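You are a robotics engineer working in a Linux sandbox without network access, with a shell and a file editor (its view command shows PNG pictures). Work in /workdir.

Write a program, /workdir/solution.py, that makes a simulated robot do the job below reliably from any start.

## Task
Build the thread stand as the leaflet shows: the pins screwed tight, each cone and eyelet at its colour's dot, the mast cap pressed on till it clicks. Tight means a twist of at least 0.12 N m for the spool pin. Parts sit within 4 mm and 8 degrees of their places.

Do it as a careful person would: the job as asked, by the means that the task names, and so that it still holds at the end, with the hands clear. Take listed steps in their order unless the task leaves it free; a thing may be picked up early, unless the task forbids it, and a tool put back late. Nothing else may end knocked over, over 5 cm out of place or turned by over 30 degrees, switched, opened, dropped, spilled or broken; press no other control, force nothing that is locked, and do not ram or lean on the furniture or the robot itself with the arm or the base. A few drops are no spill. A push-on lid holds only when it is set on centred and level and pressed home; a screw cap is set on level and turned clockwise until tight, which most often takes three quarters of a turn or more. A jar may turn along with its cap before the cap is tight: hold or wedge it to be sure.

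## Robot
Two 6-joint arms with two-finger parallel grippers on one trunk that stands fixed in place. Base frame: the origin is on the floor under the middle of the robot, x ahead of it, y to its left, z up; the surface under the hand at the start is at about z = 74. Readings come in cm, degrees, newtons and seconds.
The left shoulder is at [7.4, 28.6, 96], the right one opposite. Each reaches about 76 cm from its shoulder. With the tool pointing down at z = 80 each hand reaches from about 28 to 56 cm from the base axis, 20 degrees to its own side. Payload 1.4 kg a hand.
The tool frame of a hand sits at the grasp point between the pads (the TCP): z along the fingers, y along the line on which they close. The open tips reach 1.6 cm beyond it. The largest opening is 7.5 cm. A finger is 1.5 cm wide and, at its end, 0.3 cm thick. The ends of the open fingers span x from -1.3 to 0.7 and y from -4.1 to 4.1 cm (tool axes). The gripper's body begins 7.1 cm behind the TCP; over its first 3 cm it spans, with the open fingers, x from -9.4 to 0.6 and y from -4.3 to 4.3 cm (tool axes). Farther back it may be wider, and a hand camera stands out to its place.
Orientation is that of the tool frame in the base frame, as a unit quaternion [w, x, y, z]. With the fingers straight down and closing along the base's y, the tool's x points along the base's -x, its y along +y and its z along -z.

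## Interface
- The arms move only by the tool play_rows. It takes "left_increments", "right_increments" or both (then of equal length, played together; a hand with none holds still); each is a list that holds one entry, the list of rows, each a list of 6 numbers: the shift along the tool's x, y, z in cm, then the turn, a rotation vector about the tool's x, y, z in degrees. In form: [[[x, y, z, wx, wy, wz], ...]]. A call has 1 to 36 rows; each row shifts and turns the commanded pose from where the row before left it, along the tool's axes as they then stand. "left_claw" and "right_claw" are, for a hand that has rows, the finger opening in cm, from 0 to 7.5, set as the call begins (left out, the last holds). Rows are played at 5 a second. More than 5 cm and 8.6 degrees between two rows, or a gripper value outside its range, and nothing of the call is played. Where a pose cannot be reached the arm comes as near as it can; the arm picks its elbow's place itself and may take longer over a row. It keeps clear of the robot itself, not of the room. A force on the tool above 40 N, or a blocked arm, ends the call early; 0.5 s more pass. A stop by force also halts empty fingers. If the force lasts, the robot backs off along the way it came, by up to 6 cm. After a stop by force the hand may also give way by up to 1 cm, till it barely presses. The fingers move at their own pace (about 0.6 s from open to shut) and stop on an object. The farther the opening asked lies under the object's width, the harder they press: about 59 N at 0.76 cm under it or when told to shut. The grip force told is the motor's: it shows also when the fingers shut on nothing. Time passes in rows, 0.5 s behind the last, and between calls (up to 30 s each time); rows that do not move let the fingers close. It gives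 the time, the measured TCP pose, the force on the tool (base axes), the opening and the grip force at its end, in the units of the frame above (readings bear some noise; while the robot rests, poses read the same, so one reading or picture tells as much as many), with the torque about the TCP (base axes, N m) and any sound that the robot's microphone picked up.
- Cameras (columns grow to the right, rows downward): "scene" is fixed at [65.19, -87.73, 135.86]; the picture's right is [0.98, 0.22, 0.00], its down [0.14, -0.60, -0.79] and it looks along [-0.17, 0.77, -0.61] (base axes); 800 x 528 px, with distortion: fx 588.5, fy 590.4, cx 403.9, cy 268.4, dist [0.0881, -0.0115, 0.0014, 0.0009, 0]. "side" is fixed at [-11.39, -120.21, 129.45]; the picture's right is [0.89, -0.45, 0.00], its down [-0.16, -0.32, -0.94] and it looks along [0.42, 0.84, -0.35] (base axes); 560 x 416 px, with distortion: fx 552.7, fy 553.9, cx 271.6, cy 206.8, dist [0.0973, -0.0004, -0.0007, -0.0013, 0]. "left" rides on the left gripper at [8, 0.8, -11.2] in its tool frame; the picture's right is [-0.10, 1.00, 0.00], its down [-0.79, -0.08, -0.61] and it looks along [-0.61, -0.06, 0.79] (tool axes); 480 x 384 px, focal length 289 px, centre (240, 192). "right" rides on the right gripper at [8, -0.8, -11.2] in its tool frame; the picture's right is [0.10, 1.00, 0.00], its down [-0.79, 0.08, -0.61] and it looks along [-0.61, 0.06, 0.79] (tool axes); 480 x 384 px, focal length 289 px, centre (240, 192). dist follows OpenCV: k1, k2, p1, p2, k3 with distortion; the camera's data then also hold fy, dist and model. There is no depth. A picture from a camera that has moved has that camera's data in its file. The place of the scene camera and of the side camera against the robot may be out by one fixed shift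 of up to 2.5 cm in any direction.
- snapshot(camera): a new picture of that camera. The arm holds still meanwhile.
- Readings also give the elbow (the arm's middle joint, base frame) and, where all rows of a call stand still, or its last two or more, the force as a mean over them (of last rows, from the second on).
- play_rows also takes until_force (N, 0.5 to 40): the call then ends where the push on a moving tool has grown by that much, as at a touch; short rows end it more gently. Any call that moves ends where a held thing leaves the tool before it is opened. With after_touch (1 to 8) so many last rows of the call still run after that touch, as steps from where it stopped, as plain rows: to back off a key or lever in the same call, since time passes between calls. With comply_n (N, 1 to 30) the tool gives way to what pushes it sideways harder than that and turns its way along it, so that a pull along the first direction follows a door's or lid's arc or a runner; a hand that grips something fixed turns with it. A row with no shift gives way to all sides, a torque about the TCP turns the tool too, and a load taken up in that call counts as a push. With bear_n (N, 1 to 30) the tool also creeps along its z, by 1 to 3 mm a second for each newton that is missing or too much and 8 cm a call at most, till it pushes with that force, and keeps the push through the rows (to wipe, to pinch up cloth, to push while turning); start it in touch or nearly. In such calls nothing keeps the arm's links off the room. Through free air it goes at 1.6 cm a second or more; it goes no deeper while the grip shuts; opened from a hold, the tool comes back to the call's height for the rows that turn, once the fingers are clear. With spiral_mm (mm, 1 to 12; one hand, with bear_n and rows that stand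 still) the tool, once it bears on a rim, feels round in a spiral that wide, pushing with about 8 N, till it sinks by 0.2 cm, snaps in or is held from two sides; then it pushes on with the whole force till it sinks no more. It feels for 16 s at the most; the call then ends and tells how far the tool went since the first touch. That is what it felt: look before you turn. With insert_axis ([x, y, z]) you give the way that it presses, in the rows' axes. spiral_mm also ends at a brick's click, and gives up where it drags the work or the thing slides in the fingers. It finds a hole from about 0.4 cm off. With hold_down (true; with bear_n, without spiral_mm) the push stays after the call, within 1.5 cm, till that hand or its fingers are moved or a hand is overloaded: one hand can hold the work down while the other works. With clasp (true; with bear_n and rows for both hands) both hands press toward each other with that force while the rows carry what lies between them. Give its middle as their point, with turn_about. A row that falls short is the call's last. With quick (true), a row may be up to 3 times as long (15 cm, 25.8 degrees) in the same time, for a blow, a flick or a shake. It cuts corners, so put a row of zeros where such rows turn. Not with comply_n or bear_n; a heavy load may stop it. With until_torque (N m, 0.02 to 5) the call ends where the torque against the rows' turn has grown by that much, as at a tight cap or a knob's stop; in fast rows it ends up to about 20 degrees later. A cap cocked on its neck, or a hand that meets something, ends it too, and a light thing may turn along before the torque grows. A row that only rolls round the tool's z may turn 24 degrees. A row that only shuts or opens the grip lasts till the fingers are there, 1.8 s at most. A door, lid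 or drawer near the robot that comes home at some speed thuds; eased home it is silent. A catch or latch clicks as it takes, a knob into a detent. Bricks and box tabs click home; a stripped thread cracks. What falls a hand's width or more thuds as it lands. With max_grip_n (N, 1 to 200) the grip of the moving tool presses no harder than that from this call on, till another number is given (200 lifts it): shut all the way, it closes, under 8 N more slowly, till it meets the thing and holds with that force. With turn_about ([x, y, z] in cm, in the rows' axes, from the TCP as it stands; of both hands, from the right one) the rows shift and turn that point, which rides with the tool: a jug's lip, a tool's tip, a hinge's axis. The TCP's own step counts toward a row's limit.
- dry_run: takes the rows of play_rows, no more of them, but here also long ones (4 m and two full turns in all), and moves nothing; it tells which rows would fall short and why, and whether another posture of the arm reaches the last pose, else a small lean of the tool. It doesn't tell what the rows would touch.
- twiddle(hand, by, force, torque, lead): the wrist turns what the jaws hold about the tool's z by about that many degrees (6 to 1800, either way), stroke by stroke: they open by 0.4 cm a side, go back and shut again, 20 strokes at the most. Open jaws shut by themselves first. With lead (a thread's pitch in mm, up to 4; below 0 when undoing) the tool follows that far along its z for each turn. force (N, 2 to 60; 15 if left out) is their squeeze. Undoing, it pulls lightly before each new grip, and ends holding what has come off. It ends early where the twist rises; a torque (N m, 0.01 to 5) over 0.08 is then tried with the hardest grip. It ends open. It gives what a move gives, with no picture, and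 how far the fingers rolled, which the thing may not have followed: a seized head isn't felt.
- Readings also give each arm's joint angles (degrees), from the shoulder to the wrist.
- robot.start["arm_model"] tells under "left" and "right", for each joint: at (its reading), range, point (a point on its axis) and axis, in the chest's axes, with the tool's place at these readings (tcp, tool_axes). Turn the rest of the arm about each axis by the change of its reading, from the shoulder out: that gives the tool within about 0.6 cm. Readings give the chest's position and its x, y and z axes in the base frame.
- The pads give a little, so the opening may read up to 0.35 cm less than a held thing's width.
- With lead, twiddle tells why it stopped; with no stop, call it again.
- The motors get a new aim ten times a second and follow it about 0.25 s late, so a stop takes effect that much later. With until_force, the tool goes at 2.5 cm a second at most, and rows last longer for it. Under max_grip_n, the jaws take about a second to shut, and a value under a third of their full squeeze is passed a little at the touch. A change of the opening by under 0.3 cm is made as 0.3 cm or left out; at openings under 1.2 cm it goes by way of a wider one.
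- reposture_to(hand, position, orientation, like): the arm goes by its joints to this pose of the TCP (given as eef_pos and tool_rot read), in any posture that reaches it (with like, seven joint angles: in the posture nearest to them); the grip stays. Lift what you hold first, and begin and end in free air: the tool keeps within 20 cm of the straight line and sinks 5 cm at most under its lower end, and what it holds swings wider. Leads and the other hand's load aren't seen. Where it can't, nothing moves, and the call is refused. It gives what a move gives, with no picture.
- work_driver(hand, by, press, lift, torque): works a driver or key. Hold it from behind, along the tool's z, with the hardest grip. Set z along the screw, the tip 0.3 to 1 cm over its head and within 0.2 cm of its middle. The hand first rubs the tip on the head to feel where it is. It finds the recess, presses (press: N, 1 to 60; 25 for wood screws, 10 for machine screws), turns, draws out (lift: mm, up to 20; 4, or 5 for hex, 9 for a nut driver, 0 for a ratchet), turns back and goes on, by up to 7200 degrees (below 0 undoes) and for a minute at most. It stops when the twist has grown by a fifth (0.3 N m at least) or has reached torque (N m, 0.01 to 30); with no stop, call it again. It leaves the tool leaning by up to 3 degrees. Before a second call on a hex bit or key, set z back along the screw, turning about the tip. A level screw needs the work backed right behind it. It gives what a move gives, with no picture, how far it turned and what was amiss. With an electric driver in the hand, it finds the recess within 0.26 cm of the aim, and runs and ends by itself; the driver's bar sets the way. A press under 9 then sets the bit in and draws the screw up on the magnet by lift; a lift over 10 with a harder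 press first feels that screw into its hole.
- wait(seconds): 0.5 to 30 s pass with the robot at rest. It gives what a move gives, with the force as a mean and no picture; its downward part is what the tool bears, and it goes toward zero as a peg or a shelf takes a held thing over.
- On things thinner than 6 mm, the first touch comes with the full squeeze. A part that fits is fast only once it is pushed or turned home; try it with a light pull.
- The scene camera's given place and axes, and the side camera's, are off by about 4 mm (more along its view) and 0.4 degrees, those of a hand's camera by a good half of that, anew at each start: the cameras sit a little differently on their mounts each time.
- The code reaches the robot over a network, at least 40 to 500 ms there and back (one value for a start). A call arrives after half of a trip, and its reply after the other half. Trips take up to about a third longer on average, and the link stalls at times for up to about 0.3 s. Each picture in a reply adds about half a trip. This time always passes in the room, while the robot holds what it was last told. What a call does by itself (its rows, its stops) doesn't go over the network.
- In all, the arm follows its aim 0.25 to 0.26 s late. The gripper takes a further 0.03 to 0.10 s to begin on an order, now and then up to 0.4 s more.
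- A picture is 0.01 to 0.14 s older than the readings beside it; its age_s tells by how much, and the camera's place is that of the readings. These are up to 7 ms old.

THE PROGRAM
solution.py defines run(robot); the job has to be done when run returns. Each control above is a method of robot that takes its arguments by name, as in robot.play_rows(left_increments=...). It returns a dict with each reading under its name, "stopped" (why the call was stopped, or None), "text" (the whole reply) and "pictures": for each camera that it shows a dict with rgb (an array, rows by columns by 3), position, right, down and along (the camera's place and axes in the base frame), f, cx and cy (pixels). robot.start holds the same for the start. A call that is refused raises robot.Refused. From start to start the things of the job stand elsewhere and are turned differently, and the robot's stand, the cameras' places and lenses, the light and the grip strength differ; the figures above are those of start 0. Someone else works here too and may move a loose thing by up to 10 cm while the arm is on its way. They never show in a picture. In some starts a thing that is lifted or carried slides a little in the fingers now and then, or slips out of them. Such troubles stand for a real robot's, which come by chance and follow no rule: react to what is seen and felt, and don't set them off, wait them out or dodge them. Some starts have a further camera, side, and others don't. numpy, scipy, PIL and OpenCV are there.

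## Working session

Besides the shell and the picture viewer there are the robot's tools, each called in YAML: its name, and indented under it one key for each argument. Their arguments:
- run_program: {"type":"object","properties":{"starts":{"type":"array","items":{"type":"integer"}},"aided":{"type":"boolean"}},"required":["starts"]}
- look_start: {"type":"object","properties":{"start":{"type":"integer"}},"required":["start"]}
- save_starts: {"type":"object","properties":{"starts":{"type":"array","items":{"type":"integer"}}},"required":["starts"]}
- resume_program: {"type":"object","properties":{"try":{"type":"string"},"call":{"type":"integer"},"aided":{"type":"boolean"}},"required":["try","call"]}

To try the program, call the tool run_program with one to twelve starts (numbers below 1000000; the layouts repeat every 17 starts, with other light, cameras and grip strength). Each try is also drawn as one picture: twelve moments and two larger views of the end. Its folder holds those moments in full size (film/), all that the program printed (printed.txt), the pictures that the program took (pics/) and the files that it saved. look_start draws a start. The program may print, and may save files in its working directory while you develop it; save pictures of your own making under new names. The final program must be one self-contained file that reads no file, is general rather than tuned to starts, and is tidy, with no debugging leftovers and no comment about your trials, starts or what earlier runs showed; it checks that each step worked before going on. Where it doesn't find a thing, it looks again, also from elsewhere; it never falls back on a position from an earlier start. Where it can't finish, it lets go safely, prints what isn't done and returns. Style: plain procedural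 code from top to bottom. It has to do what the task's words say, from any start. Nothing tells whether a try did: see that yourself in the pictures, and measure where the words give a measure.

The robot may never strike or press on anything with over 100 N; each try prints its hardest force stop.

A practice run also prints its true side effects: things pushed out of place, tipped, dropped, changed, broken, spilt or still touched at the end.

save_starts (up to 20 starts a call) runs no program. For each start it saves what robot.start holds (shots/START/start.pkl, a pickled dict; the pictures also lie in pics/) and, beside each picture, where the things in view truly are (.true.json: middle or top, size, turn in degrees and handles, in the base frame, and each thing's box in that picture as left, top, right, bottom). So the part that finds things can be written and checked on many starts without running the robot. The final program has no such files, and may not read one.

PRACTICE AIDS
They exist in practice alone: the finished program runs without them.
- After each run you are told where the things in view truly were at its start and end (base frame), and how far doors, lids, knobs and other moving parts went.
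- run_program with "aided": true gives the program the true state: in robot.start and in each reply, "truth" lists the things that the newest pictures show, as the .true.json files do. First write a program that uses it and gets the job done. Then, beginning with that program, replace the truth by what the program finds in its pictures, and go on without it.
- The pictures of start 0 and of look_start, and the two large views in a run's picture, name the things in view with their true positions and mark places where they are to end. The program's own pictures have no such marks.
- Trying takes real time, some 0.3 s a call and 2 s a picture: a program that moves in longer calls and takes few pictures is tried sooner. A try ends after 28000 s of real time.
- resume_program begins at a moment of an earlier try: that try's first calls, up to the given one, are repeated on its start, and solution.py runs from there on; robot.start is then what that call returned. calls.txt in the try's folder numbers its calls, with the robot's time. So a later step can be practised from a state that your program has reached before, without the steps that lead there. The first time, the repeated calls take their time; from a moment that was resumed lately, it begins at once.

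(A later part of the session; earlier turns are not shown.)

```bash
cd /workdir && wc -l src/*.py && ls
```

```text
   175 src/a_kin.py
    74 src/b_move.py
   231 src/c_vis.py
   109 src/d_cal.py
   102 src/e_parts.py
   291 src/f_find.py
   206 src/g_plan.py
   547 src/h_do.py
   107 src/i_job.py
    11 src/t10.py
    13 src/t11.py
    11 src/t12.py
    14 src/t13.py
    13 src/t14.py
     5 src/t15.py
    16 src/t16.py
     6 src/t17.py
     6 src/t18.py
    28 src/t19.py
    27 src/t20.py
    17 src/t21.py
     5 src/t22.py
     7 src/t4.py
    32 src/t5.py
    28 src/t6.py
    22 src/t7.py
    31 src/t8.py
    19 src/t9.py
    23 src/tlib.py
    44 src/x_dev.py
  2220 total
__pycache__
dev.py
f1.py
f10.py
f2.py
f3.py
f4.py
f5.py
f6.py
f7.py
f8.py
f9.py
lay.py
lay2.py
m1.py
m2.py
mk.sh
mont.py
nv.sh
old
ov.py
p1.py
p2.py
p3.py
p4.py
p5.py
pics
q1.py
q10.py
q11.py
q12.py
q13.py
q14.py
q15.py
q16.py
q17.py
q18.py
q19.py
q2.py
q20.py
q21.py
q22.py
q3.py
q4.py
q5.py
q6.py
q7.py
q8.py
q9.py
rc.sh
runs
shots
showlog.py
solution.py
src
start0
sv.sh
v
```

```bash
cd /workdir && cat src/a_kin.py src/b_move.py
```

```text
import cv2
import numpy as np
from scipy.optimize import least_squares, linear_sum_assignment
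from scipy.spatial import cKDTree
from scipy.spatial.transform import Rotation

# Lengths are in cm, angles in degrees, poses are 4 x 4 matrices in the robot's base frame.
X, Y, Z = np.eye(3)
SIDE = {'left': 1, 'right': -1}
TABLE = 74.0
state = {}                      # the robot, its last reply, its calibration and the parts' places


# ---------------------------------------------------------------- poses

inv = np.linalg.inv


def rot(axis, degrees):
    x, y, z = axis
    K = np.array([[0, -z, y], [z, 0, -x], [-y, x, 0]])
    angle = np.radians(degrees)[..., None, None]
    return np.eye(3) + np.sin(angle) * K + (1 - np.cos(angle)) * (K @ K)


def pose(p=(0, 0, 0), R=np.eye(3)):
    T = np.zeros(max(np.shape(p)[:-1], R.shape[:-2]) + (4, 4))
    T[..., :3, :3], T[..., :3, 3], T[..., 3, 3] = R, p, 1
    return T


def apply(T, points):
    return np.asarray(points, float) @ T[:3, :3].T + T[:3, 3]


def twist(x):
    return pose(x[:3], cv2.Rodrigues(np.radians(x[3:6]))[0])


def untwist(T):
    return np.concatenate([T[..., :3, 3], Rotation.from_matrix(T[..., :3, :3]).as_rotvec(degrees=True)], -1)


def shifted(T, shift):
    return pose(shift) @ T


def upright(x, y, yaw=0.0, z=TABLE):
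    return pose((x, y, z), rot(Z, yaw))


def heading(v):
    return np.degrees(np.arctan2(v[..., 1], v[..., 0]))


def wrap(degrees):
    return (degrees + 180) % 360 - 180


def norm(v):
    return np.linalg.norm(v, axis=-1)


def tool(p, toward, tilt=0.0):
    """Fingers down, leaning by tilt toward the heading that the hand camera faces."""
    return pose(p, rot(Z, toward) @ rot(Y, 180 - tilt))


# ---------------------------------------------------------------- the arms

WRIST_TO_TCP = np.array([4.4, 0, 16.64])
# The readings' errors: six joint offsets, shift and lean of the arm's foot, sag and play of
# the wrist, the camera's shift and turn on its mount, and the sag of the shoulder.
ERROR_MEAN = np.r_[0, .75, .1, 0, 0, 0, 0, 0, -.1, 0, -1.3, .28, .12, .19, np.zeros(6), .45]
ERROR_SPREAD = np.r_[.6, .5, .5, 3, 2, 2, .25, .25, .2, .3, .4, .2, .12, .05, [.17] * 3, [.2] * 3, .3]


def shoulder(hand):
    return np.array([6, 30 * SIDE[hand], 96.0])


def arm_points(hand, q):
    """The tool's pose, and the places of elbow, wrist pitch joint, wrist and the motor behind the wrist."""
    q = q.T
    R = rot(Z, q[0])
    elbow = shoulder(hand) + 2 * R[..., 0] + 26.4 * (R @ rot(Y, q[1]))[..., 2]
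    bend = elbow + R @ rot(Y, q[1] + q[2]) @ [-6, 0, 24.5]
    R = R @ rot(Y, q[1] + q[2] + q[3])
    wrist = bend + 7.39 * R[..., 2]
    motor = wrist - 4.8 * R[..., 0]
    R = R @ rot(X, q[4]) @ rot(Z, q[5])
    return pose(wrist + R @ WRIST_TO_TCP, R), elbow, bend, wrist, motor


def forward(hand, q):
    return arm_points(hand, q)[0]


def inverse(hand, T):
    """Joint angles for a pose; the elbow is straight where the arm is too short."""
    w = T[..., :3, 3] - T[..., :3, :3] @ WRIST_TO_TCP - shoulder(hand)
    R = rot(Z, -heading(w)) @ T[..., :3, :3]
    pitch = np.arctan2(-R[..., 0, 2], -R[..., 2, 2]) + np.pi
    r, h = norm(w[..., :2]) - 2 - 7.39 * np.sin(pitch), w[..., 2] - 7.39 * np.cos(pitch)
    upper, fore = 26.4, np.hypot(6, 24.5)
    c = np.clip((r * r + h * h - upper ** 2 - fore ** 2) / (2 * upper * fore), -1, 1)
    q1 = np.arctan2(r, h) - np.arctan2(fore * np.sqrt(1 - c * c), upper + fore * c)
    q2 = np.arccos(c) + np.arctan2(6, 24.5)
    return np.degrees([np.radians(heading(w)), q1, q2, pitch - q1 - q2, -np.arcsin(np.clip(R[..., 1, 2], -1, 1)),
                       np.arctan2(R[..., 1, 0], R[..., 1, 1])]).T


def margin(q):
    """Degrees left to the nearest joint stop."""
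    return np.minimum(q - [-120, -60, 20, -88, -88, -118], [120, 118, 172, 88, 88, 118] - q).min(-1)


def arm_model(hand, e):
    """An arm with errors e. The readings are right about the TCP in the middle of the arm's range."""
    q = np.array([0, 25, 95, 60, 0, 0.0])
    lean = pose(shoulder(hand)) @ twist(np.r_[0, 0, 0, e[9:11], 0]) @ pose(-shoulder(hand))
    foot = shifted(lean, e[6:9] + (forward(hand, q) - lean @ forward(hand, q + e[:6]))[:3, 3])
    return dict(error=e, foot=foot, camera=state['mount'][hand] @ twist(e[14:20]))


def joint_errors(hand, q):
    """By how much the joints truly differ from their readings; the foot's share fades near full stretch."""
    arm, (T, _, bend, *_) = state['arm'][hand], arm_points(hand, q)
    e = arm['error']
    errors = wrap(inverse(hand, T + .001 * (arm['foot'] @ T - T)) - q) / .001
    errors = e[:6] + errors / np.maximum(abs(errors).max(-1, keepdims=True) / 7.4, 1)
    pitch, lean = np.radians(q[..., 1:4].sum(-1)), np.radians(q[..., 4])
    on_pitch = np.sin(pitch) * (1.0 + 0.52 * np.cos(lean))
    errors[..., 1] += e[20] * (norm((bend - shoulder(hand))[..., :2]) / 32 - 1)
    errors[..., 3] += e[11] * on_pitch + e[12] * np.tanh(on_pitch / .1)
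    errors[..., 4] += e[13] * np.tanh(5 * np.sin(lean) * np.cos(pitch))
    return errors


def true_tool(hand, q):
    return forward(hand, q + joint_errors(hand, q))


def true_camera(hand, q):
    return true_tool(hand, q) @ state['arm'][hand]['camera']


def joints_for(hand, T, rounds=4):
    """The joint readings at which the tool truly stands at T."""
    q = true = inverse(hand, T)
    for _ in range(rounds):
        q = true - joint_errors(hand, np.maximum(q, [-999, -999, 16, -999, -999, -999]))
    q[..., 2] *= true[..., 2] > 14
    return q


def read_pose(hand):
    w, x, y, z = state['reply'][hand + '_tool_rot']
    return pose(state['reply'][hand + '_eef_pos'], Rotation.from_quat([x, y, z, w]).as_matrix())


def joints(hand):
    return inverse(hand, read_pose(hand))


def here(hand):
    return true_tool(hand, joints(hand))


def width(hand):
    return state['reply'][hand + '_width']


def bearing(hand, p):
    return heading(p[..., :2] - shoulder(hand)[:2])

# ---------------------------------------------------------------- moving

def command(name, **arguments):
    state['reply'] = getattr(state['robot'], name)(**arguments)
    return state['reply']


def play(hand, path, claw=None, **options):
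    """Leads the arm through joint readings, one a row, from where it was last told to be. Tells if it got through."""
    if claw is not None:
        options[hand + '_claw'] = float(np.clip(claw, 0, 7.5))
    poses = [state['told'][hand]] + [forward(hand, q) for q in path]
    rows = []
    for A, B in zip(poses, poses[1:]):
        pieces = 1 + int(max(norm(untwist(inv(A) @ B).reshape(2, 3)) / [4.9, 8.5]) / (3 if 'quick' in options else 1))
        step = untwist(inv(A) @ B) / pieces
        rows += [untwist(inv(twist(k * step)) @ twist((k + 1) * step)).tolist() for k in range(pieces)]
    state['told'][hand] = poses[-1]
    for i in range(0, len(rows), 36):
        if command('play_rows', **{hand + '_increments': [rows[i:i + 36]]}, **options)['stopped']:
            state['told'][hand] = read_pose(hand)
            return False
    return True


def told(hand):
    return true_tool(hand, inverse(hand, state['told'][hand]))


def loaded_joints(hand):
    """The joint readings of a hand that pushes, with the bending that the motors don't see."""
    q = joints(hand)
    return q - [.3, .3, .35, .14, .14, .14] * (inverse(hand, state['told'][hand]) - q)


def height_over(hand, T):
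    return (true_tool(hand, loaded_joints(hand)) - T)[2, 3]


def line(hand, A, B, step=3.0):
    d = untwist(inv(A) @ B)
    n = int(max(1, np.ceil(norm(d[:3]) / step), np.ceil(norm(d[3:]) / 6)))
    return [joints_for(hand, A @ twist(d * k / n)) for k in range(1, n + 1)]


def swing(hand, qa, qb, step=4.0):
    """A path that is straight in the joints."""
    poses = forward(hand, np.linspace(qa, qb, 21))
    rows = inv(poses[:-1]) @ poses[1:]
    turns = np.degrees(Rotation.from_matrix(rows[:, :3, :3]).magnitude())
    count = int(20 * max(norm(rows[:, :3, 3]).max() / step, turns.max() / 8)) + 1
    return list(np.linspace(qa, qb, count + 1)[1:])


def straight(hand, T, step=3.0, **options):
    return play(hand, line(hand, told(hand), T, step), **options)


def settle(hand, T, within=0.05):
    for _ in range(3):
        off = untwist(inv(here(hand)) @ T)
        if norm(off[:3]) < within and norm(off[3:]) < 0.5:
            break
        state['told'][hand] = read_pose(hand)
        straight(hand, T)


def grip(hand, opening):
    play(hand, [inverse(hand, state['told'][hand])] * 2, claw=opening)


def squeeze(hand, force):
    play(hand, [inverse(hand, state['told'][hand])] * 2, claw=0, max_grip_n=force)
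```

```bash
cd /workdir && cat src/c_vis.py src/d_cal.py src/e_parts.py
```

```text
# ---------------------------------------------------------------- shapes

def prism(lo, hi, edges='outline'):
    """A convex solid between two rings. edges: which of its edges to look for in pictures."""
    lo, hi = np.array(lo, float), np.array(hi, float)
    n = np.cross(np.roll(lo, -1, 0) - lo, hi - lo)
    n /= norm(n)[:, None]
    planes = np.r_[np.c_[n, -(n * lo).sum(1)], [[0, 0, -1, lo[0, 2]], [0, 0, 1, -hi[0, 2]]]]
    return dict(lo=lo, hi=hi, planes=planes, edges=edges, flat=hi[0, 2] - lo[0, 2] < .01)


def solid(z0, z1, r0, r1=None, a=0.0, b=0.0, at=(0.0, 0.0), edges='outline'):
    """A cylinder or cone, drawn out by a along x and b along y; a flat mark if z0 == z1."""
    t = (np.arange(40) + .5) * np.pi / 20
    u = np.c_[np.cos(t), np.sin(t)]
    core = at + np.sign(u) * [a, b]
    return prism(np.c_[core + r0 * u, np.full(40, z0)],
                 np.c_[core + (r1 or r0) * u, np.full(40, max(z1, z0 + 1e-3))], edges)


def rectangle(x0, x1, y0, y1, z):
    y0, y1 = sorted((y0, y1))
    return [[x1, y0, z], [x1, y1, z], [x0, y1, z], [x0, y0, z]]


def box(x0, x1, y0, y1, z0, z1, edges='outline'):
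    return prism(rectangle(x0, x1, y0, y1, z0), rectangle(x0, x1, y0, y1, z1), edges)


def gripper(opening, tip=1.4):
    shape = [box(-9.4, .7, -4.4, 4.4, -10, -6.1, None)]
    for s in (1, -1):
        rings = [rectangle(back, .63, s * (opening / 2 + inner), s * (opening / 2 + outer), z)
                 for back, inner, outer, z in ((-9.4, .1, 2.4, -6.1), (-6.3, .1, 2.3, -4.9),
                                               (-3.1, -.03, .76, -1.5), (-1.73 + .907 * tip, -.03, .49 - .186 * tip, tip))]
        shape += [prism(*rings[:2], None), prism(*rings[1:3], None), prism(*rings[2:], 'top')]
    return shape


COLOURS = ('yellow', 'green', 'red', 'blue')
STUDS = np.array([[x, -.8, 1.6] for x in (-12, -4, 4, 12)])
SOCKET = np.array([0, 4.4, 4.4])
BASE = ([solid(.39, 1.6, 2, a=14.4, b=4.13),
         solid(1.6, 4.4, 1.16, a=.48, at=SOCKET[:2], edges='top'),
         solid(4.41, 4.41, .78, a=.48, at=SOCKET[:2])]
        + [solid(1.61, 1.61, .8, at=(x, -5)) for x in STUDS[:, 0]]
        + [solid(1.6, 2.42, .27, at=p[:2]) for p in STUDS])


def hidden(points, eye, planes, slack=0.03):
    """Which of the points a convex solid hides from the eye."""
    d0 = points @ planes[:, :3].T + planes[:, 3] + slack
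    d1 = planes[:, :3] @ eye + planes[:, 3] + slack
    with np.errstate(all='ignore'):
        t = d0 / (d0 - d1)
    enter = np.where(d0 > 0, np.where(d1 > 0, 9, t), 0).max(1)
    leave = np.where((d0 <= 0) & (d1 > 0), t, 1).min(1)
    return enter < leave


def contour(shape, eye, gap):
    """Points along the outlines that the eye sees, their tangents and their solids' numbers."""
    starts, ends, owners = [], [], []
    for k, s in enumerate(shape):
        facing = s['planes'][:, :3] @ eye + s['planes'][:, 3] > 0
        side, lo, hi = facing[:-2], s['lo'], s['hi']
        if s['flat']:
            edges = [(hi, np.roll(hi, -1, 0), np.full(len(hi), facing[-1]))]
        else:
            edges = [(lo, hi, side != np.roll(side, 1)),
                     (hi, np.roll(hi, -1, 0), side != facing[-1]),
                     (lo, np.roll(lo, -1, 0), side != facing[-2])]
            edges = {'outline': edges, 'top': edges[:2], 'foot': edges[::2], 'sides': edges[:1],
                     None: []}[s['edges']]
        for a, b, used in edges:
            starts.append(a[used])
            ends.append(b[used])
            owners.append(np.full(used.sum(), k))
    starts, ends, owners = map(np.concatenate, (starts, ends, owners))
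    length = norm(ends - starts)
    reached = np.cumsum(length)
    at = np.arange(gap / 2, length.sum(), gap)
    i = np.searchsorted(reached, at)
    tangents = (ends - starts)[i] / length[i, None]
    points = ends[i] - tangents * (reached[i] - at)[:, None]
    seen = np.ones(len(points), bool)
    for s in shape:
        if not s['flat']:
            seen[seen] = ~hidden(points[seen], eye, s['planes'])
    return points[seen], tangents[seen], owners[i][seen]


# ---------------------------------------------------------------- pictures

def camera_pose(picture):
    R = np.c_[picture['right'], picture['down'], picture['along']]
    return pose(picture['position'], Rotation.from_matrix(R).as_matrix())


def pixel(view, points):
    """Pixels of points given in the camera's frame."""
    return points[..., :2] / np.maximum(points[..., 2:], .5) * view['f'] + view['centre']


def silhouette(view, shape, C, grow=0):
    """The pixels that a shape covers. C is its pose in the camera's frame."""
    mask = np.zeros(view['rgb'].shape[:2], np.uint8)
    for s in shape:
        points = apply(C, np.r_[s['lo'], s['hi']])
        if points[:, 2].max() > 1:
            hull = cv2.convexHull(np.round(pixel(view, points) * 8).astype(np.int32))
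            cv2.fillConvexPoly(mask, hull, 1, shift=3)
    return cv2.dilate(mask, np.ones((2 * grow + 1,) * 2)) > 0


def tool_in_camera(hand):
    return inv(state['arm'][hand]['camera'])


def make_view(hand, picture, opening):
    smooth = cv2.GaussianBlur(picture['rgb'].astype(np.float32), (0, 0), .7)
    grey = smooth.mean(2, keepdims=True)
    view = dict(hand=hand, rgb=picture['rgb'], f=picture['f'], opening=opening,
                centre=np.array([picture['cx'], picture['cy']]) - .5,
                channels=np.concatenate([grey, 1.3 * (smooth - grey)], 2),
                q=inverse(hand, camera_pose(picture) @ inv(state['mount'][hand])))
    view['eye'] = true_camera(hand, view['q'])
    view['mask'] = silhouette(view, gripper(opening), tool_in_camera(hand), 3)
    view['mask'][300:] = True
    return view


def look(hand):
    picture = state['robot'].snapshot(camera=hand)['pictures'][hand]
    return make_view(hand, picture, width(hand))


def marks(view, shape, C, gap=3.0):
    """Outline points of a shape that are in sight: points, pixels, normals, solids' numbers."""
    eye = inv(C)[:3, 3]
    points, tangents, owners = contour(shape, eye, gap * max(.8 * norm(eye), 8) / view['f'])
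    uv = pixel(view, apply(C, points))
    along = pixel(view, apply(C, points + .01 * tangents)) - uv
    normals = along[:, ::-1] * [1, -1] / (norm(along)[:, None] + 1e-9)
    h, w = view['mask'].shape
    ok = (apply(C, points)[:, 2] > 2) & (uv > 3).all(1) & (uv < [w - 4, h - 4]).all(1)
    ok[ok] = ~view['mask'][uv[ok, 1].astype(int), uv[ok, 0].astype(int)]
    return points[ok], uv[ok], normals[ok], owners[ok]


def find_edges(view, uv, normals, reach):
    """How far along its normal the best edge lies from each pixel, and its contrast."""
    s = np.arange(-reach - 1, reach + 1.01, .5)
    profile = 0
    for aside in (-1, 0, 1):
        at = (uv + aside * normals[:, ::-1] * [1, -1])[:, None] + s[:, None] * normals[:, None]
        profile = profile + cv2.remap(view['channels'], at.astype(np.float32), None,
                                      cv2.INTER_LINEAR, borderMode=cv2.BORDER_REPLICATE) / 3
    step = norm(profile[:, 2:] - profile[:, :-2]) / (profile[..., 0].mean(1)[:, None] + 25)
    before, middle, after, s = step[:, :-2], step[:, 1:-1], step[:, 2:], s[2:-2]
    score = np.sqrt(middle) * (middle >= np.maximum(before, after)) * np.exp(-.5 * (s / reach) ** 2)
    best = np.arange(len(uv)), score.argmax(1)
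    a, b, c = before[best], middle[best], after[best]
    return s[best[1]] + np.clip(.25 * (a - c) / (a - 2 * b + c - 1e-9), -.25, .25), b * (score[best] > 0)


def edge_directions(view):
    """Each pixel's edge direction as a vector of the doubled angle, shorter where it is faint."""
    if 'directions' not in view:
        f = view['channels']
        gx, gy = (cv2.Sobel(f, cv2.CV_32F, *d) / 8 / (f[..., :1] + 25) for d in ((1, 0), (0, 1)))
        xx, yy, xy = (gx * gx).sum(2), (gy * gy).sum(2), (gx * gy).sum(2)
        d = np.dstack([xx - yy, 2 * xy]) / (xx + yy + .03 ** 2)[..., None]
        d[view['mask']] = 0
        view['directions'] = cv2.GaussianBlur(d, (0, 0), 1.2)
    return view['directions']


def best_shift(view, uv, normals, reach):
    """The shift in the picture that lays an outline best on the edges."""
    d = np.pad(edge_directions(view), ((reach, reach), (reach, reach), (0, 0)))
    score = np.zeros((2 * reach + 1,) * 2, np.float32)
    for (u, v), (a, b) in zip(np.round(uv).astype(int), normals):
        score += d[v:v + 2 * reach + 1, u:u + 2 * reach + 1] @ np.float32([a * a - b * b, 2 * a * b])
    row, column = np.unravel_index(score.argmax(), score.shape)
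    return np.array([column - reach, row - reach])


def adjust(matches, x, spread, scale):
    """Robust least squares on (view, place, points, goal pixels, normals, weights)."""
    def misses(y):
        return np.concatenate([((pixel(view, apply(place(y), points)) - goal) * normals).sum(1)
                               for view, place, points, goal, normals, _ in matches])
    weights = np.concatenate([m[5] for m in matches])
    for _ in range(3):
        r = misses(x)
        J = np.array([(misses(x + h) - r) / 1e-3 for h in np.eye(len(x)) * 1e-3]).T
        w = .1 * weights / (1 + (r / scale) ** 2) ** 2 / scale ** 2
        information = J.T @ (J * w[:, None]) + np.diag(spread ** -2.0)
        x = x - np.linalg.solve(information, J.T @ (w * r) + x / spread ** 2)
    return x, information, misses(x), weights


def fit(sights, spread, search=0, reaches=(6, 4, 2.5, 1.5)):
    """Finds the numbers x that lay shapes on the edges in pictures.

    sights holds (view, shape, place), where place(x) is the shape's pose in the camera's frame.
    Returns x, the share of the outlines that lies on edges, and the information about x.
    """
    spread = np.array(spread, float)
    x = np.zeros(len(spread))
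    for reach in ([None] if search else []) + list(reaches):
        matches = []
        for view, shape, place in sights:
            points, uv, normals, _ = marks(view, shape, place(x))
            if len(points) < 8:
                continue
            if reach is None:
                goal = uv + best_shift(view, uv, normals, search)
                matches += [(view, place, points, goal, np.tile(e, (len(uv), 1)), np.full(len(uv), 1e4))
                            for e in np.eye(2)]
            else:
                off, contrast = find_edges(view, uv, normals, reach)
                matches.append((view, place, points, uv + off[:, None] * normals, normals,
                                np.clip((contrast - .015) / .08, 0, 1)))
        if not matches:
            return x, 0.0, np.diag(spread ** -2.0)
        x, information, r, weights = adjust(matches, x, spread, .6 * reach if reach else 100)
    return x, np.mean((abs(r) < .7) * np.minimum(3 * weights, 1)), information


# ---------------------------------------------------------------- calibration

def aim(hand, target, distance, toward, tilt, off_axis=22):
    """A pose from which the hand camera sees the target in the clear part of its picture."""
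    R = tool((0, 0, 0), toward, tilt)[:3, :3]
    sight = state['mount'][hand][:3, 3] + distance * rot(Y, -off_axis)[:, 2]
    return pose(target - R @ sight, R)


def measure_fingers(hand):
    """Measures where the open fingers lie in the camera's frame."""
    view = look(hand)
    view['mask'][:] = False
    view['mask'][200:] = True
    C = tool_in_camera(hand)
    x, match, information = fit([(view, gripper(view['opening']), lambda x: twist(x) @ C)],
                                [1] * 6, search=8, reaches=(4, 3, 2, 1.5))
    return twist(x) @ C, match, information


def measure_base(view, base, spread):
    """The base's pose in the camera's frame, with the match and the information."""
    best = None
    for turn, depth in ((0, 0), (3, 0), (-3, 0), (0, 1.2), (0, -1.2), (6, 0), (-6, 0)):
        C = twist([0, 0, depth, 0, 0, turn]) @ inv(true_camera(view['hand'], view['q'])) @ base
        x, match, information = fit([(view, BASE, lambda x: twist(x) @ C)],
                                    np.repeat([.4 * spread, spread], 3), search=int(12 * spread),
                                    reaches=(10, 10, 7, 7, 5, 3, 2, 1.5)[4 * (spread < 1.5):])
        if best is None or match > best[1]:
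            best = twist(x) @ C, match, information
        if match > .85 or spread < 1.5:
            break
    return best


def bundle(fingers, sightings, base):
    """Both arms' errors and the base's place that best explain all the measurements."""
    def weights(measurement):
        return inv(np.linalg.cholesky(inv(measurement[2]) + np.diag([.03] * 3 + [.06] * 3) ** 2))

    def misses(x):
        r = [x[:-4], x[-4:] / [3, 3, 10, .5]]
        for hand, errors in zip(SIDE, np.split(x[:-4], 2)):
            e = ERROR_MEAN + ERROR_SPREAD * errors
            e[8] += x[-1]
            state['arm'][hand] = arm_model(hand, e)
            r.append(weights(fingers[hand]) @ untwist(fingers[hand][0] @ state['arm'][hand]['camera']))
            if seen[hand]:
                q, C, W = seen[hand]
                r += list(W @ untwist(C @ inv(base @ upright(*x[-4:-1], 0)) @ true_camera(hand, q))[..., None])
        return np.concatenate(r, axis=None)

    seen = {hand: [np.array(column) for column in zip(*[(view['q'], m[0], weights(m)) for view, m in sightings
                                                        if view['hand'] == hand and m[1] > .7])] for hand in SIDE}
    start = np.concatenate([(state['arm'][hand]['error'] - ERROR_MEAN) / ERROR_SPREAD for hand in SIDE])
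    x = least_squares(misses, np.r_[start, 0, 0, 0, 0], loss='soft_l1', f_scale=2.5, ftol=1e-4).x
    misses(x)
    return base @ upright(*x[-4:-1], 0)


def calibration_poses(hand, base, count=7):
    """Postures that differ widely and show the whole base."""
    target = apply(base, [0, 0, 1.6])
    ends = apply(base, [[x, y, 1.6] for x in (-9, 9) for y in (-5, 5)])
    options = []
    for toward in range(-120, 121, 10):
        for tilt in range(-30, 51, 10):
            for distance in (26, 32, 38, 44):
                T = aim(hand, target, distance, toward, tilt, 22 if tilt < 15 else 18)
                q = joints_for(hand, T)
                lowest = apply(T, [[0, 0, 2], [-9.4, 0, -4.7], [10, 0, -11]])[:, 2].min()
                seen = apply(inv(T @ state['mount'][hand]), ends)
                seen = seen[:, :2] / seen[:, 2:]
                if (margin(q) > 6 and lowest > TABLE + 14.5 and 20 < T[0, 3] < 58 and T[2, 3] < 106
                        and T[1, 3] * SIDE[hand] > -18 and abs(seen[:, 0]).max() < .85
                        and seen[:, 1].min() > -.72):
                    options.append(q)
    options = np.array(options)
    weight = np.array([1, 1, 1, 1.5, 1.5, .7])
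    chosen = [options[norm(options[:, 4:]).argmin()]]
    while len(chosen) < count:
        chosen.append(options[np.min([norm((options - q) * weight) for q in chosen], 0).argmax()])
    return chosen[:1] + sorted(chosen[1:], key=lambda q: q[5])


def parking(hand):
    return tool((27, 44 * SIDE[hand], 99), 15 * SIDE[hand], 8)


def calibrate(fingers, sightings, base):
    """Measures the base from many postures of both arms. Gives its pose."""
    for hand in SIDE:
        for k, q in enumerate(calibration_poses(hand, base)):
            travel(hand, true_tool(hand, q))
            view = look(hand)
            sightings.append((view, measure_base(view, base, 4 if k < 3 else 2)))
            base = bundle(fingers, sightings, base)
    return base


def begin(robot):
    state.update(robot=robot, reply=robot.start, mount={}, arm={}, told={}, lays={}, parts=[],
                 strange=np.zeros((0, 3)), busy=None)
    for hand in SIDE:
        state['mount'][hand] = inv(read_pose(hand)) @ camera_pose(robot.start['pictures'][hand])
        state['told'][hand] = read_pose(hand)
        state['arm'][hand] = arm_model(hand, ERROR_MEAN)



# ---------------------------------------------------------------- the parts

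PIN = [solid(0, 1.4, 1.09), solid(1.4, 7.75, .3, edges='sides'), solid(7.75, 8, .3, .16, edges='top')]
HOLDER = [solid(0, .32, 2.74), solid(.33, .33, 2.74), solid(.32, 3.72, 1.95, 1.68, edges='sides'),
          solid(3.72, 4.38, 1.68, 1.37, edges='sides'), solid(4.39, 4.39, 1.37), solid(4.39, 4.39, .36)]
CONE = [solid(0, 1.05, 2.25), solid(1.05, 9.8, 2.78, 2.05), solid(9.8, 10.2, 2.05, 1.73),
        solid(10.2, 11, 1.46, 1.42, edges='top'), solid(11.01, 11.01, 1.16)]
TUBE = [solid(0, 12.5, .69, a=.5), solid(12.51, 12.51, .45, a=.5)]
EXTENSION = [solid(0, .3, .26, .41, a=.5, edges='foot'), solid(.3, 2.4, .41, a=.5, edges='sides'),
             solid(2.4, 10.4, .7, a=.5), solid(10.4, 11.8, .38, a=.5, edges='top'),
             solid(11.8, 12.6, .27, edges='top')]
GUIDE = ([solid(0, 1.4, .92, a=.48, edges='top'), solid(1.41, 1.41, .42, a=.48)]
         + [prism(rectangle(*x, -.38, .38, .59), rectangle(*x, -.38, .38, .6))
            for x in ((-12.95, -1.4), (1.4, 12.95))]
         + [solid(0, .6, .74, at=(x, -1.04)) for x in STUDS[:, 0]]
         + [solid(.61, .61, .27, at=(x, -1.04)) for x in STUDS[:, 0]])
CAP = [solid(0, 1.45, .92), solid(1.45, 1.8, .92, .68, edges='top')]


def posed(shape, T, edges=True):
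    """A shape at a pose; without edges it only hides things."""
    return [dict(s, lo=apply(T, s['lo']), hi=apply(T, s['hi']), planes=s['planes'] @ inv(T),
                 edges=s['edges'] if edges else None) for s in shape if edges or not s['flat']]


def skin(shape):
    """Points about a centimetre apart on a shape's sides and tops."""
    points = []
    for s in shape:
        lo, hi = s['lo'], s['hi']
        rings = [hi + (lo - hi) * t for t in np.linspace(0, 1, int(hi[0, 2] - lo[0, 2]) + 2)]
        rings += [hi + (hi.mean(0) - hi) * t for t in np.linspace(0, 1, 8)]
        points += [r + (np.roll(r, -1, 0) - r) * t for r in rings for t in np.linspace(0, 1, 30)]
    points = np.concatenate(points)
    return points[np.unique(np.round(points / .9), axis=0, return_index=True)[1]]


def hand_body(opening, part=None):
    """Faces and corners of boxes round the hand, its camera and the part that it holds."""
    solids = gripper(opening) + [box(-8, -.8, -3.6, 3.6, -19, -10), box(0, 8, -1.5, 1.5, -14, -11.4),
                                 box(7.8, 10.5, -2.1, 2.1, -13.8, -10.9)]
    corners = np.array([np.r_[s['lo'], s['hi']] for s in solids])
    corners[..., 2] = np.minimum(corners[..., 2], .5)          # the very tips may touch the table
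    planes = np.array([s['planes'] for s in solids])
    if part:
        s = box(*np.c_[SKINS[part['kind']].min(0), SKINS[part['kind']].max(0)].ravel())
        planes = np.r_[planes, [s['planes'] @ inv(part['held'])]]
        corners = np.r_[corners, [apply(part['held'], np.r_[s['lo'], s['hi']])]]
    return planes, corners


def grasp(height, toward, tilt, depth, across, cost=0.0, at=(0, 0)):
    """A way to hold a part: at a height on its axis, so deep along the fingers, so wide."""
    G = tool((*at, height), toward, tilt) @ pose((.4 * max(1 - depth, 0), 0, -depth))
    return dict(pose=G, across=across, opening=across + 1.8, body=hand_body(across + 1.8), cost=cost)


RACK = [box(-6.2, 6.2, -2.6, 2.6, 0, .8)] + [solid(.8, 3, 1.25, a=.5, at=(x, 0)) for x in (-3.2, 3.2)]
IN_RACK = dict(tube=pose((-3.2, 0, .78)), extension=pose((3.2, 0, .78)))
FULL_RACK = RACK + posed(TUBE, IN_RACK['tube']) + posed(EXTENSION, IN_RACK['extension'])
SHAPES = dict(base=BASE, pin=PIN, holder=HOLDER, cone=CONE, tube=TUBE, extension=EXTENSION,
              guide=GUIDE, cap=CAP, rack=RACK, full_rack=FULL_RACK)
SKINS = {kind: skin(shape) for kind, shape in SHAPES.items()}
LOOKS = dict(holder=['white'], cone=COLOURS, extension=['dark'], cap=['orange'])
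# The tilts at which a part can rest, and the turns about its axis that leave it the same.
TILTS = dict(pin=[0, 97], holder=[0, 107.3, 180], cone=[0, 94.8], cap=[0, 90, 180], tube=[90],
             extension=[90], guide=[0])
ROUND = range(0, 360, 15)
SPINS = dict(base=[0], pin=ROUND, holder=ROUND, cone=ROUND, tube=[0, 180], extension=[0, 180],
             guide=[0], cap=ROUND)
MOVABLE = ('pin', 'holder', 'cone', 'guide', 'cap')
SQUEEZE = dict(base=200, pin=38, holder=30, cone=20, tube=45, extension=45, guide=45, cap=200)

# The mast's pieces are best held so that the hand's camera sees their foot: not beyond a steepest tilt.
NUT_GRASPS = [grasp(.8 + t / 130, 0, t, 1, 2.15, t / 15) for t in (0, 10, 20, 30, 40)]
GRASPS = dict(
    base=[grasp(3.1 + t / 200, a, t, .7, (2.3, 3.25)[a % 180 > 0], abs(t - 20) / 40, SOCKET[:2])
          for a in range(0, 360, 90) for t in range(0, 61, 5)],
    pin=NUT_GRASPS + [grasp(5.9, 0, 66, 1.1, .6), grasp(4.8, 0, -52, 1.3, .6, .5), grasp(4.8, 0, -60, 1.2, .6, .5)]
    + [grasp(3.6, 0, t + a, .8 + t / 130, .6) for a in (97, -97) for t in (0, 20, 40)],
    holder=[grasp(2.6, 0, t, .4, 3.5, abs(t - 25) / 40) for t in range(-5, 56, 10)]
    + [grasp(3.5, 0, 60, depth, 3.4, cost) for depth, cost in ((1, 3), (1.7, 12))]
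    + [grasp(2.8, 0, t, .4, 3.5, 2) for t in (75, 107, 135, 165, 180, 195, -107, -75, -60)],
    cone=[grasp(8, 0, t, -.4, 4.4, abs(t - 45) / 40) for t in range(5, 76, 10)]
    + [grasp(6, 0, t, -.4, 4.8, 2) for t in (95, 120, -95, -70, -50)],
    tube=[grasp(h, a, t, .3, w, cost + abs(t - 35) / 40 + 3 * (t > steepest))
          for h, steepest in ((11, 25), (8.5, 35), (6.5, 45))
          for a, w, cost in ((0, 1.4, 0), (90, 2.4, 1)) for t in range(5, 76, 10)]
    + [grasp(9, 90, t, 1.1, 2.4, 3) for t in (60, 90, 120, -90, -60)],
    extension=[grasp(h, a, t, 0, w, cost + abs(t - 45) / 40 + 3 * (t > steepest))
               for h, steepest in ((7.5, 35), (5.7, 55)) for a, w, cost in ((0, 1.4, 0), (90, 2.4, 1)) for t in range(5, 76, 10)]
    + [grasp(7, 90, t, 1.1, 2.4, 3) for t in (60, 90, 120, -90, -60)],
    guide=[grasp(.75 + abs(t) / 150, a, t, 1, 1.84, abs(t - 20) / 40) for a in (0, 180) for t in range(-10, 46, 10)]
    + [grasp(1.12 + t / 160, a, t, 1, 2.8, 1 + abs(t - 35) / 40) for a in (90, 270) for t in (15, 25, 35, 40, 45)],
    cap=[grasp(.8 + t / 150, 0, t, 1, 1.84, abs(t - 20) / 40) for t in range(0, 46, 5)]
    + [grasp(.9, 0, t, 1, 1.84, 2) for t in (90, 135, 180, -90, -45)])

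# Where on the base the parts belong, in the leaflet's order.
SEATS = dict(pin=STUDS, holder=STUDS + 1.4 * Z, cone=STUDS + 1.7 * Z, tube=[(0, 4.4, 1.6)],
             extension=[(0, 4.4, 11.7)], guide=[(0, 4.4, 22.1)], cap=[(0, 4.4, 23.5)])
```

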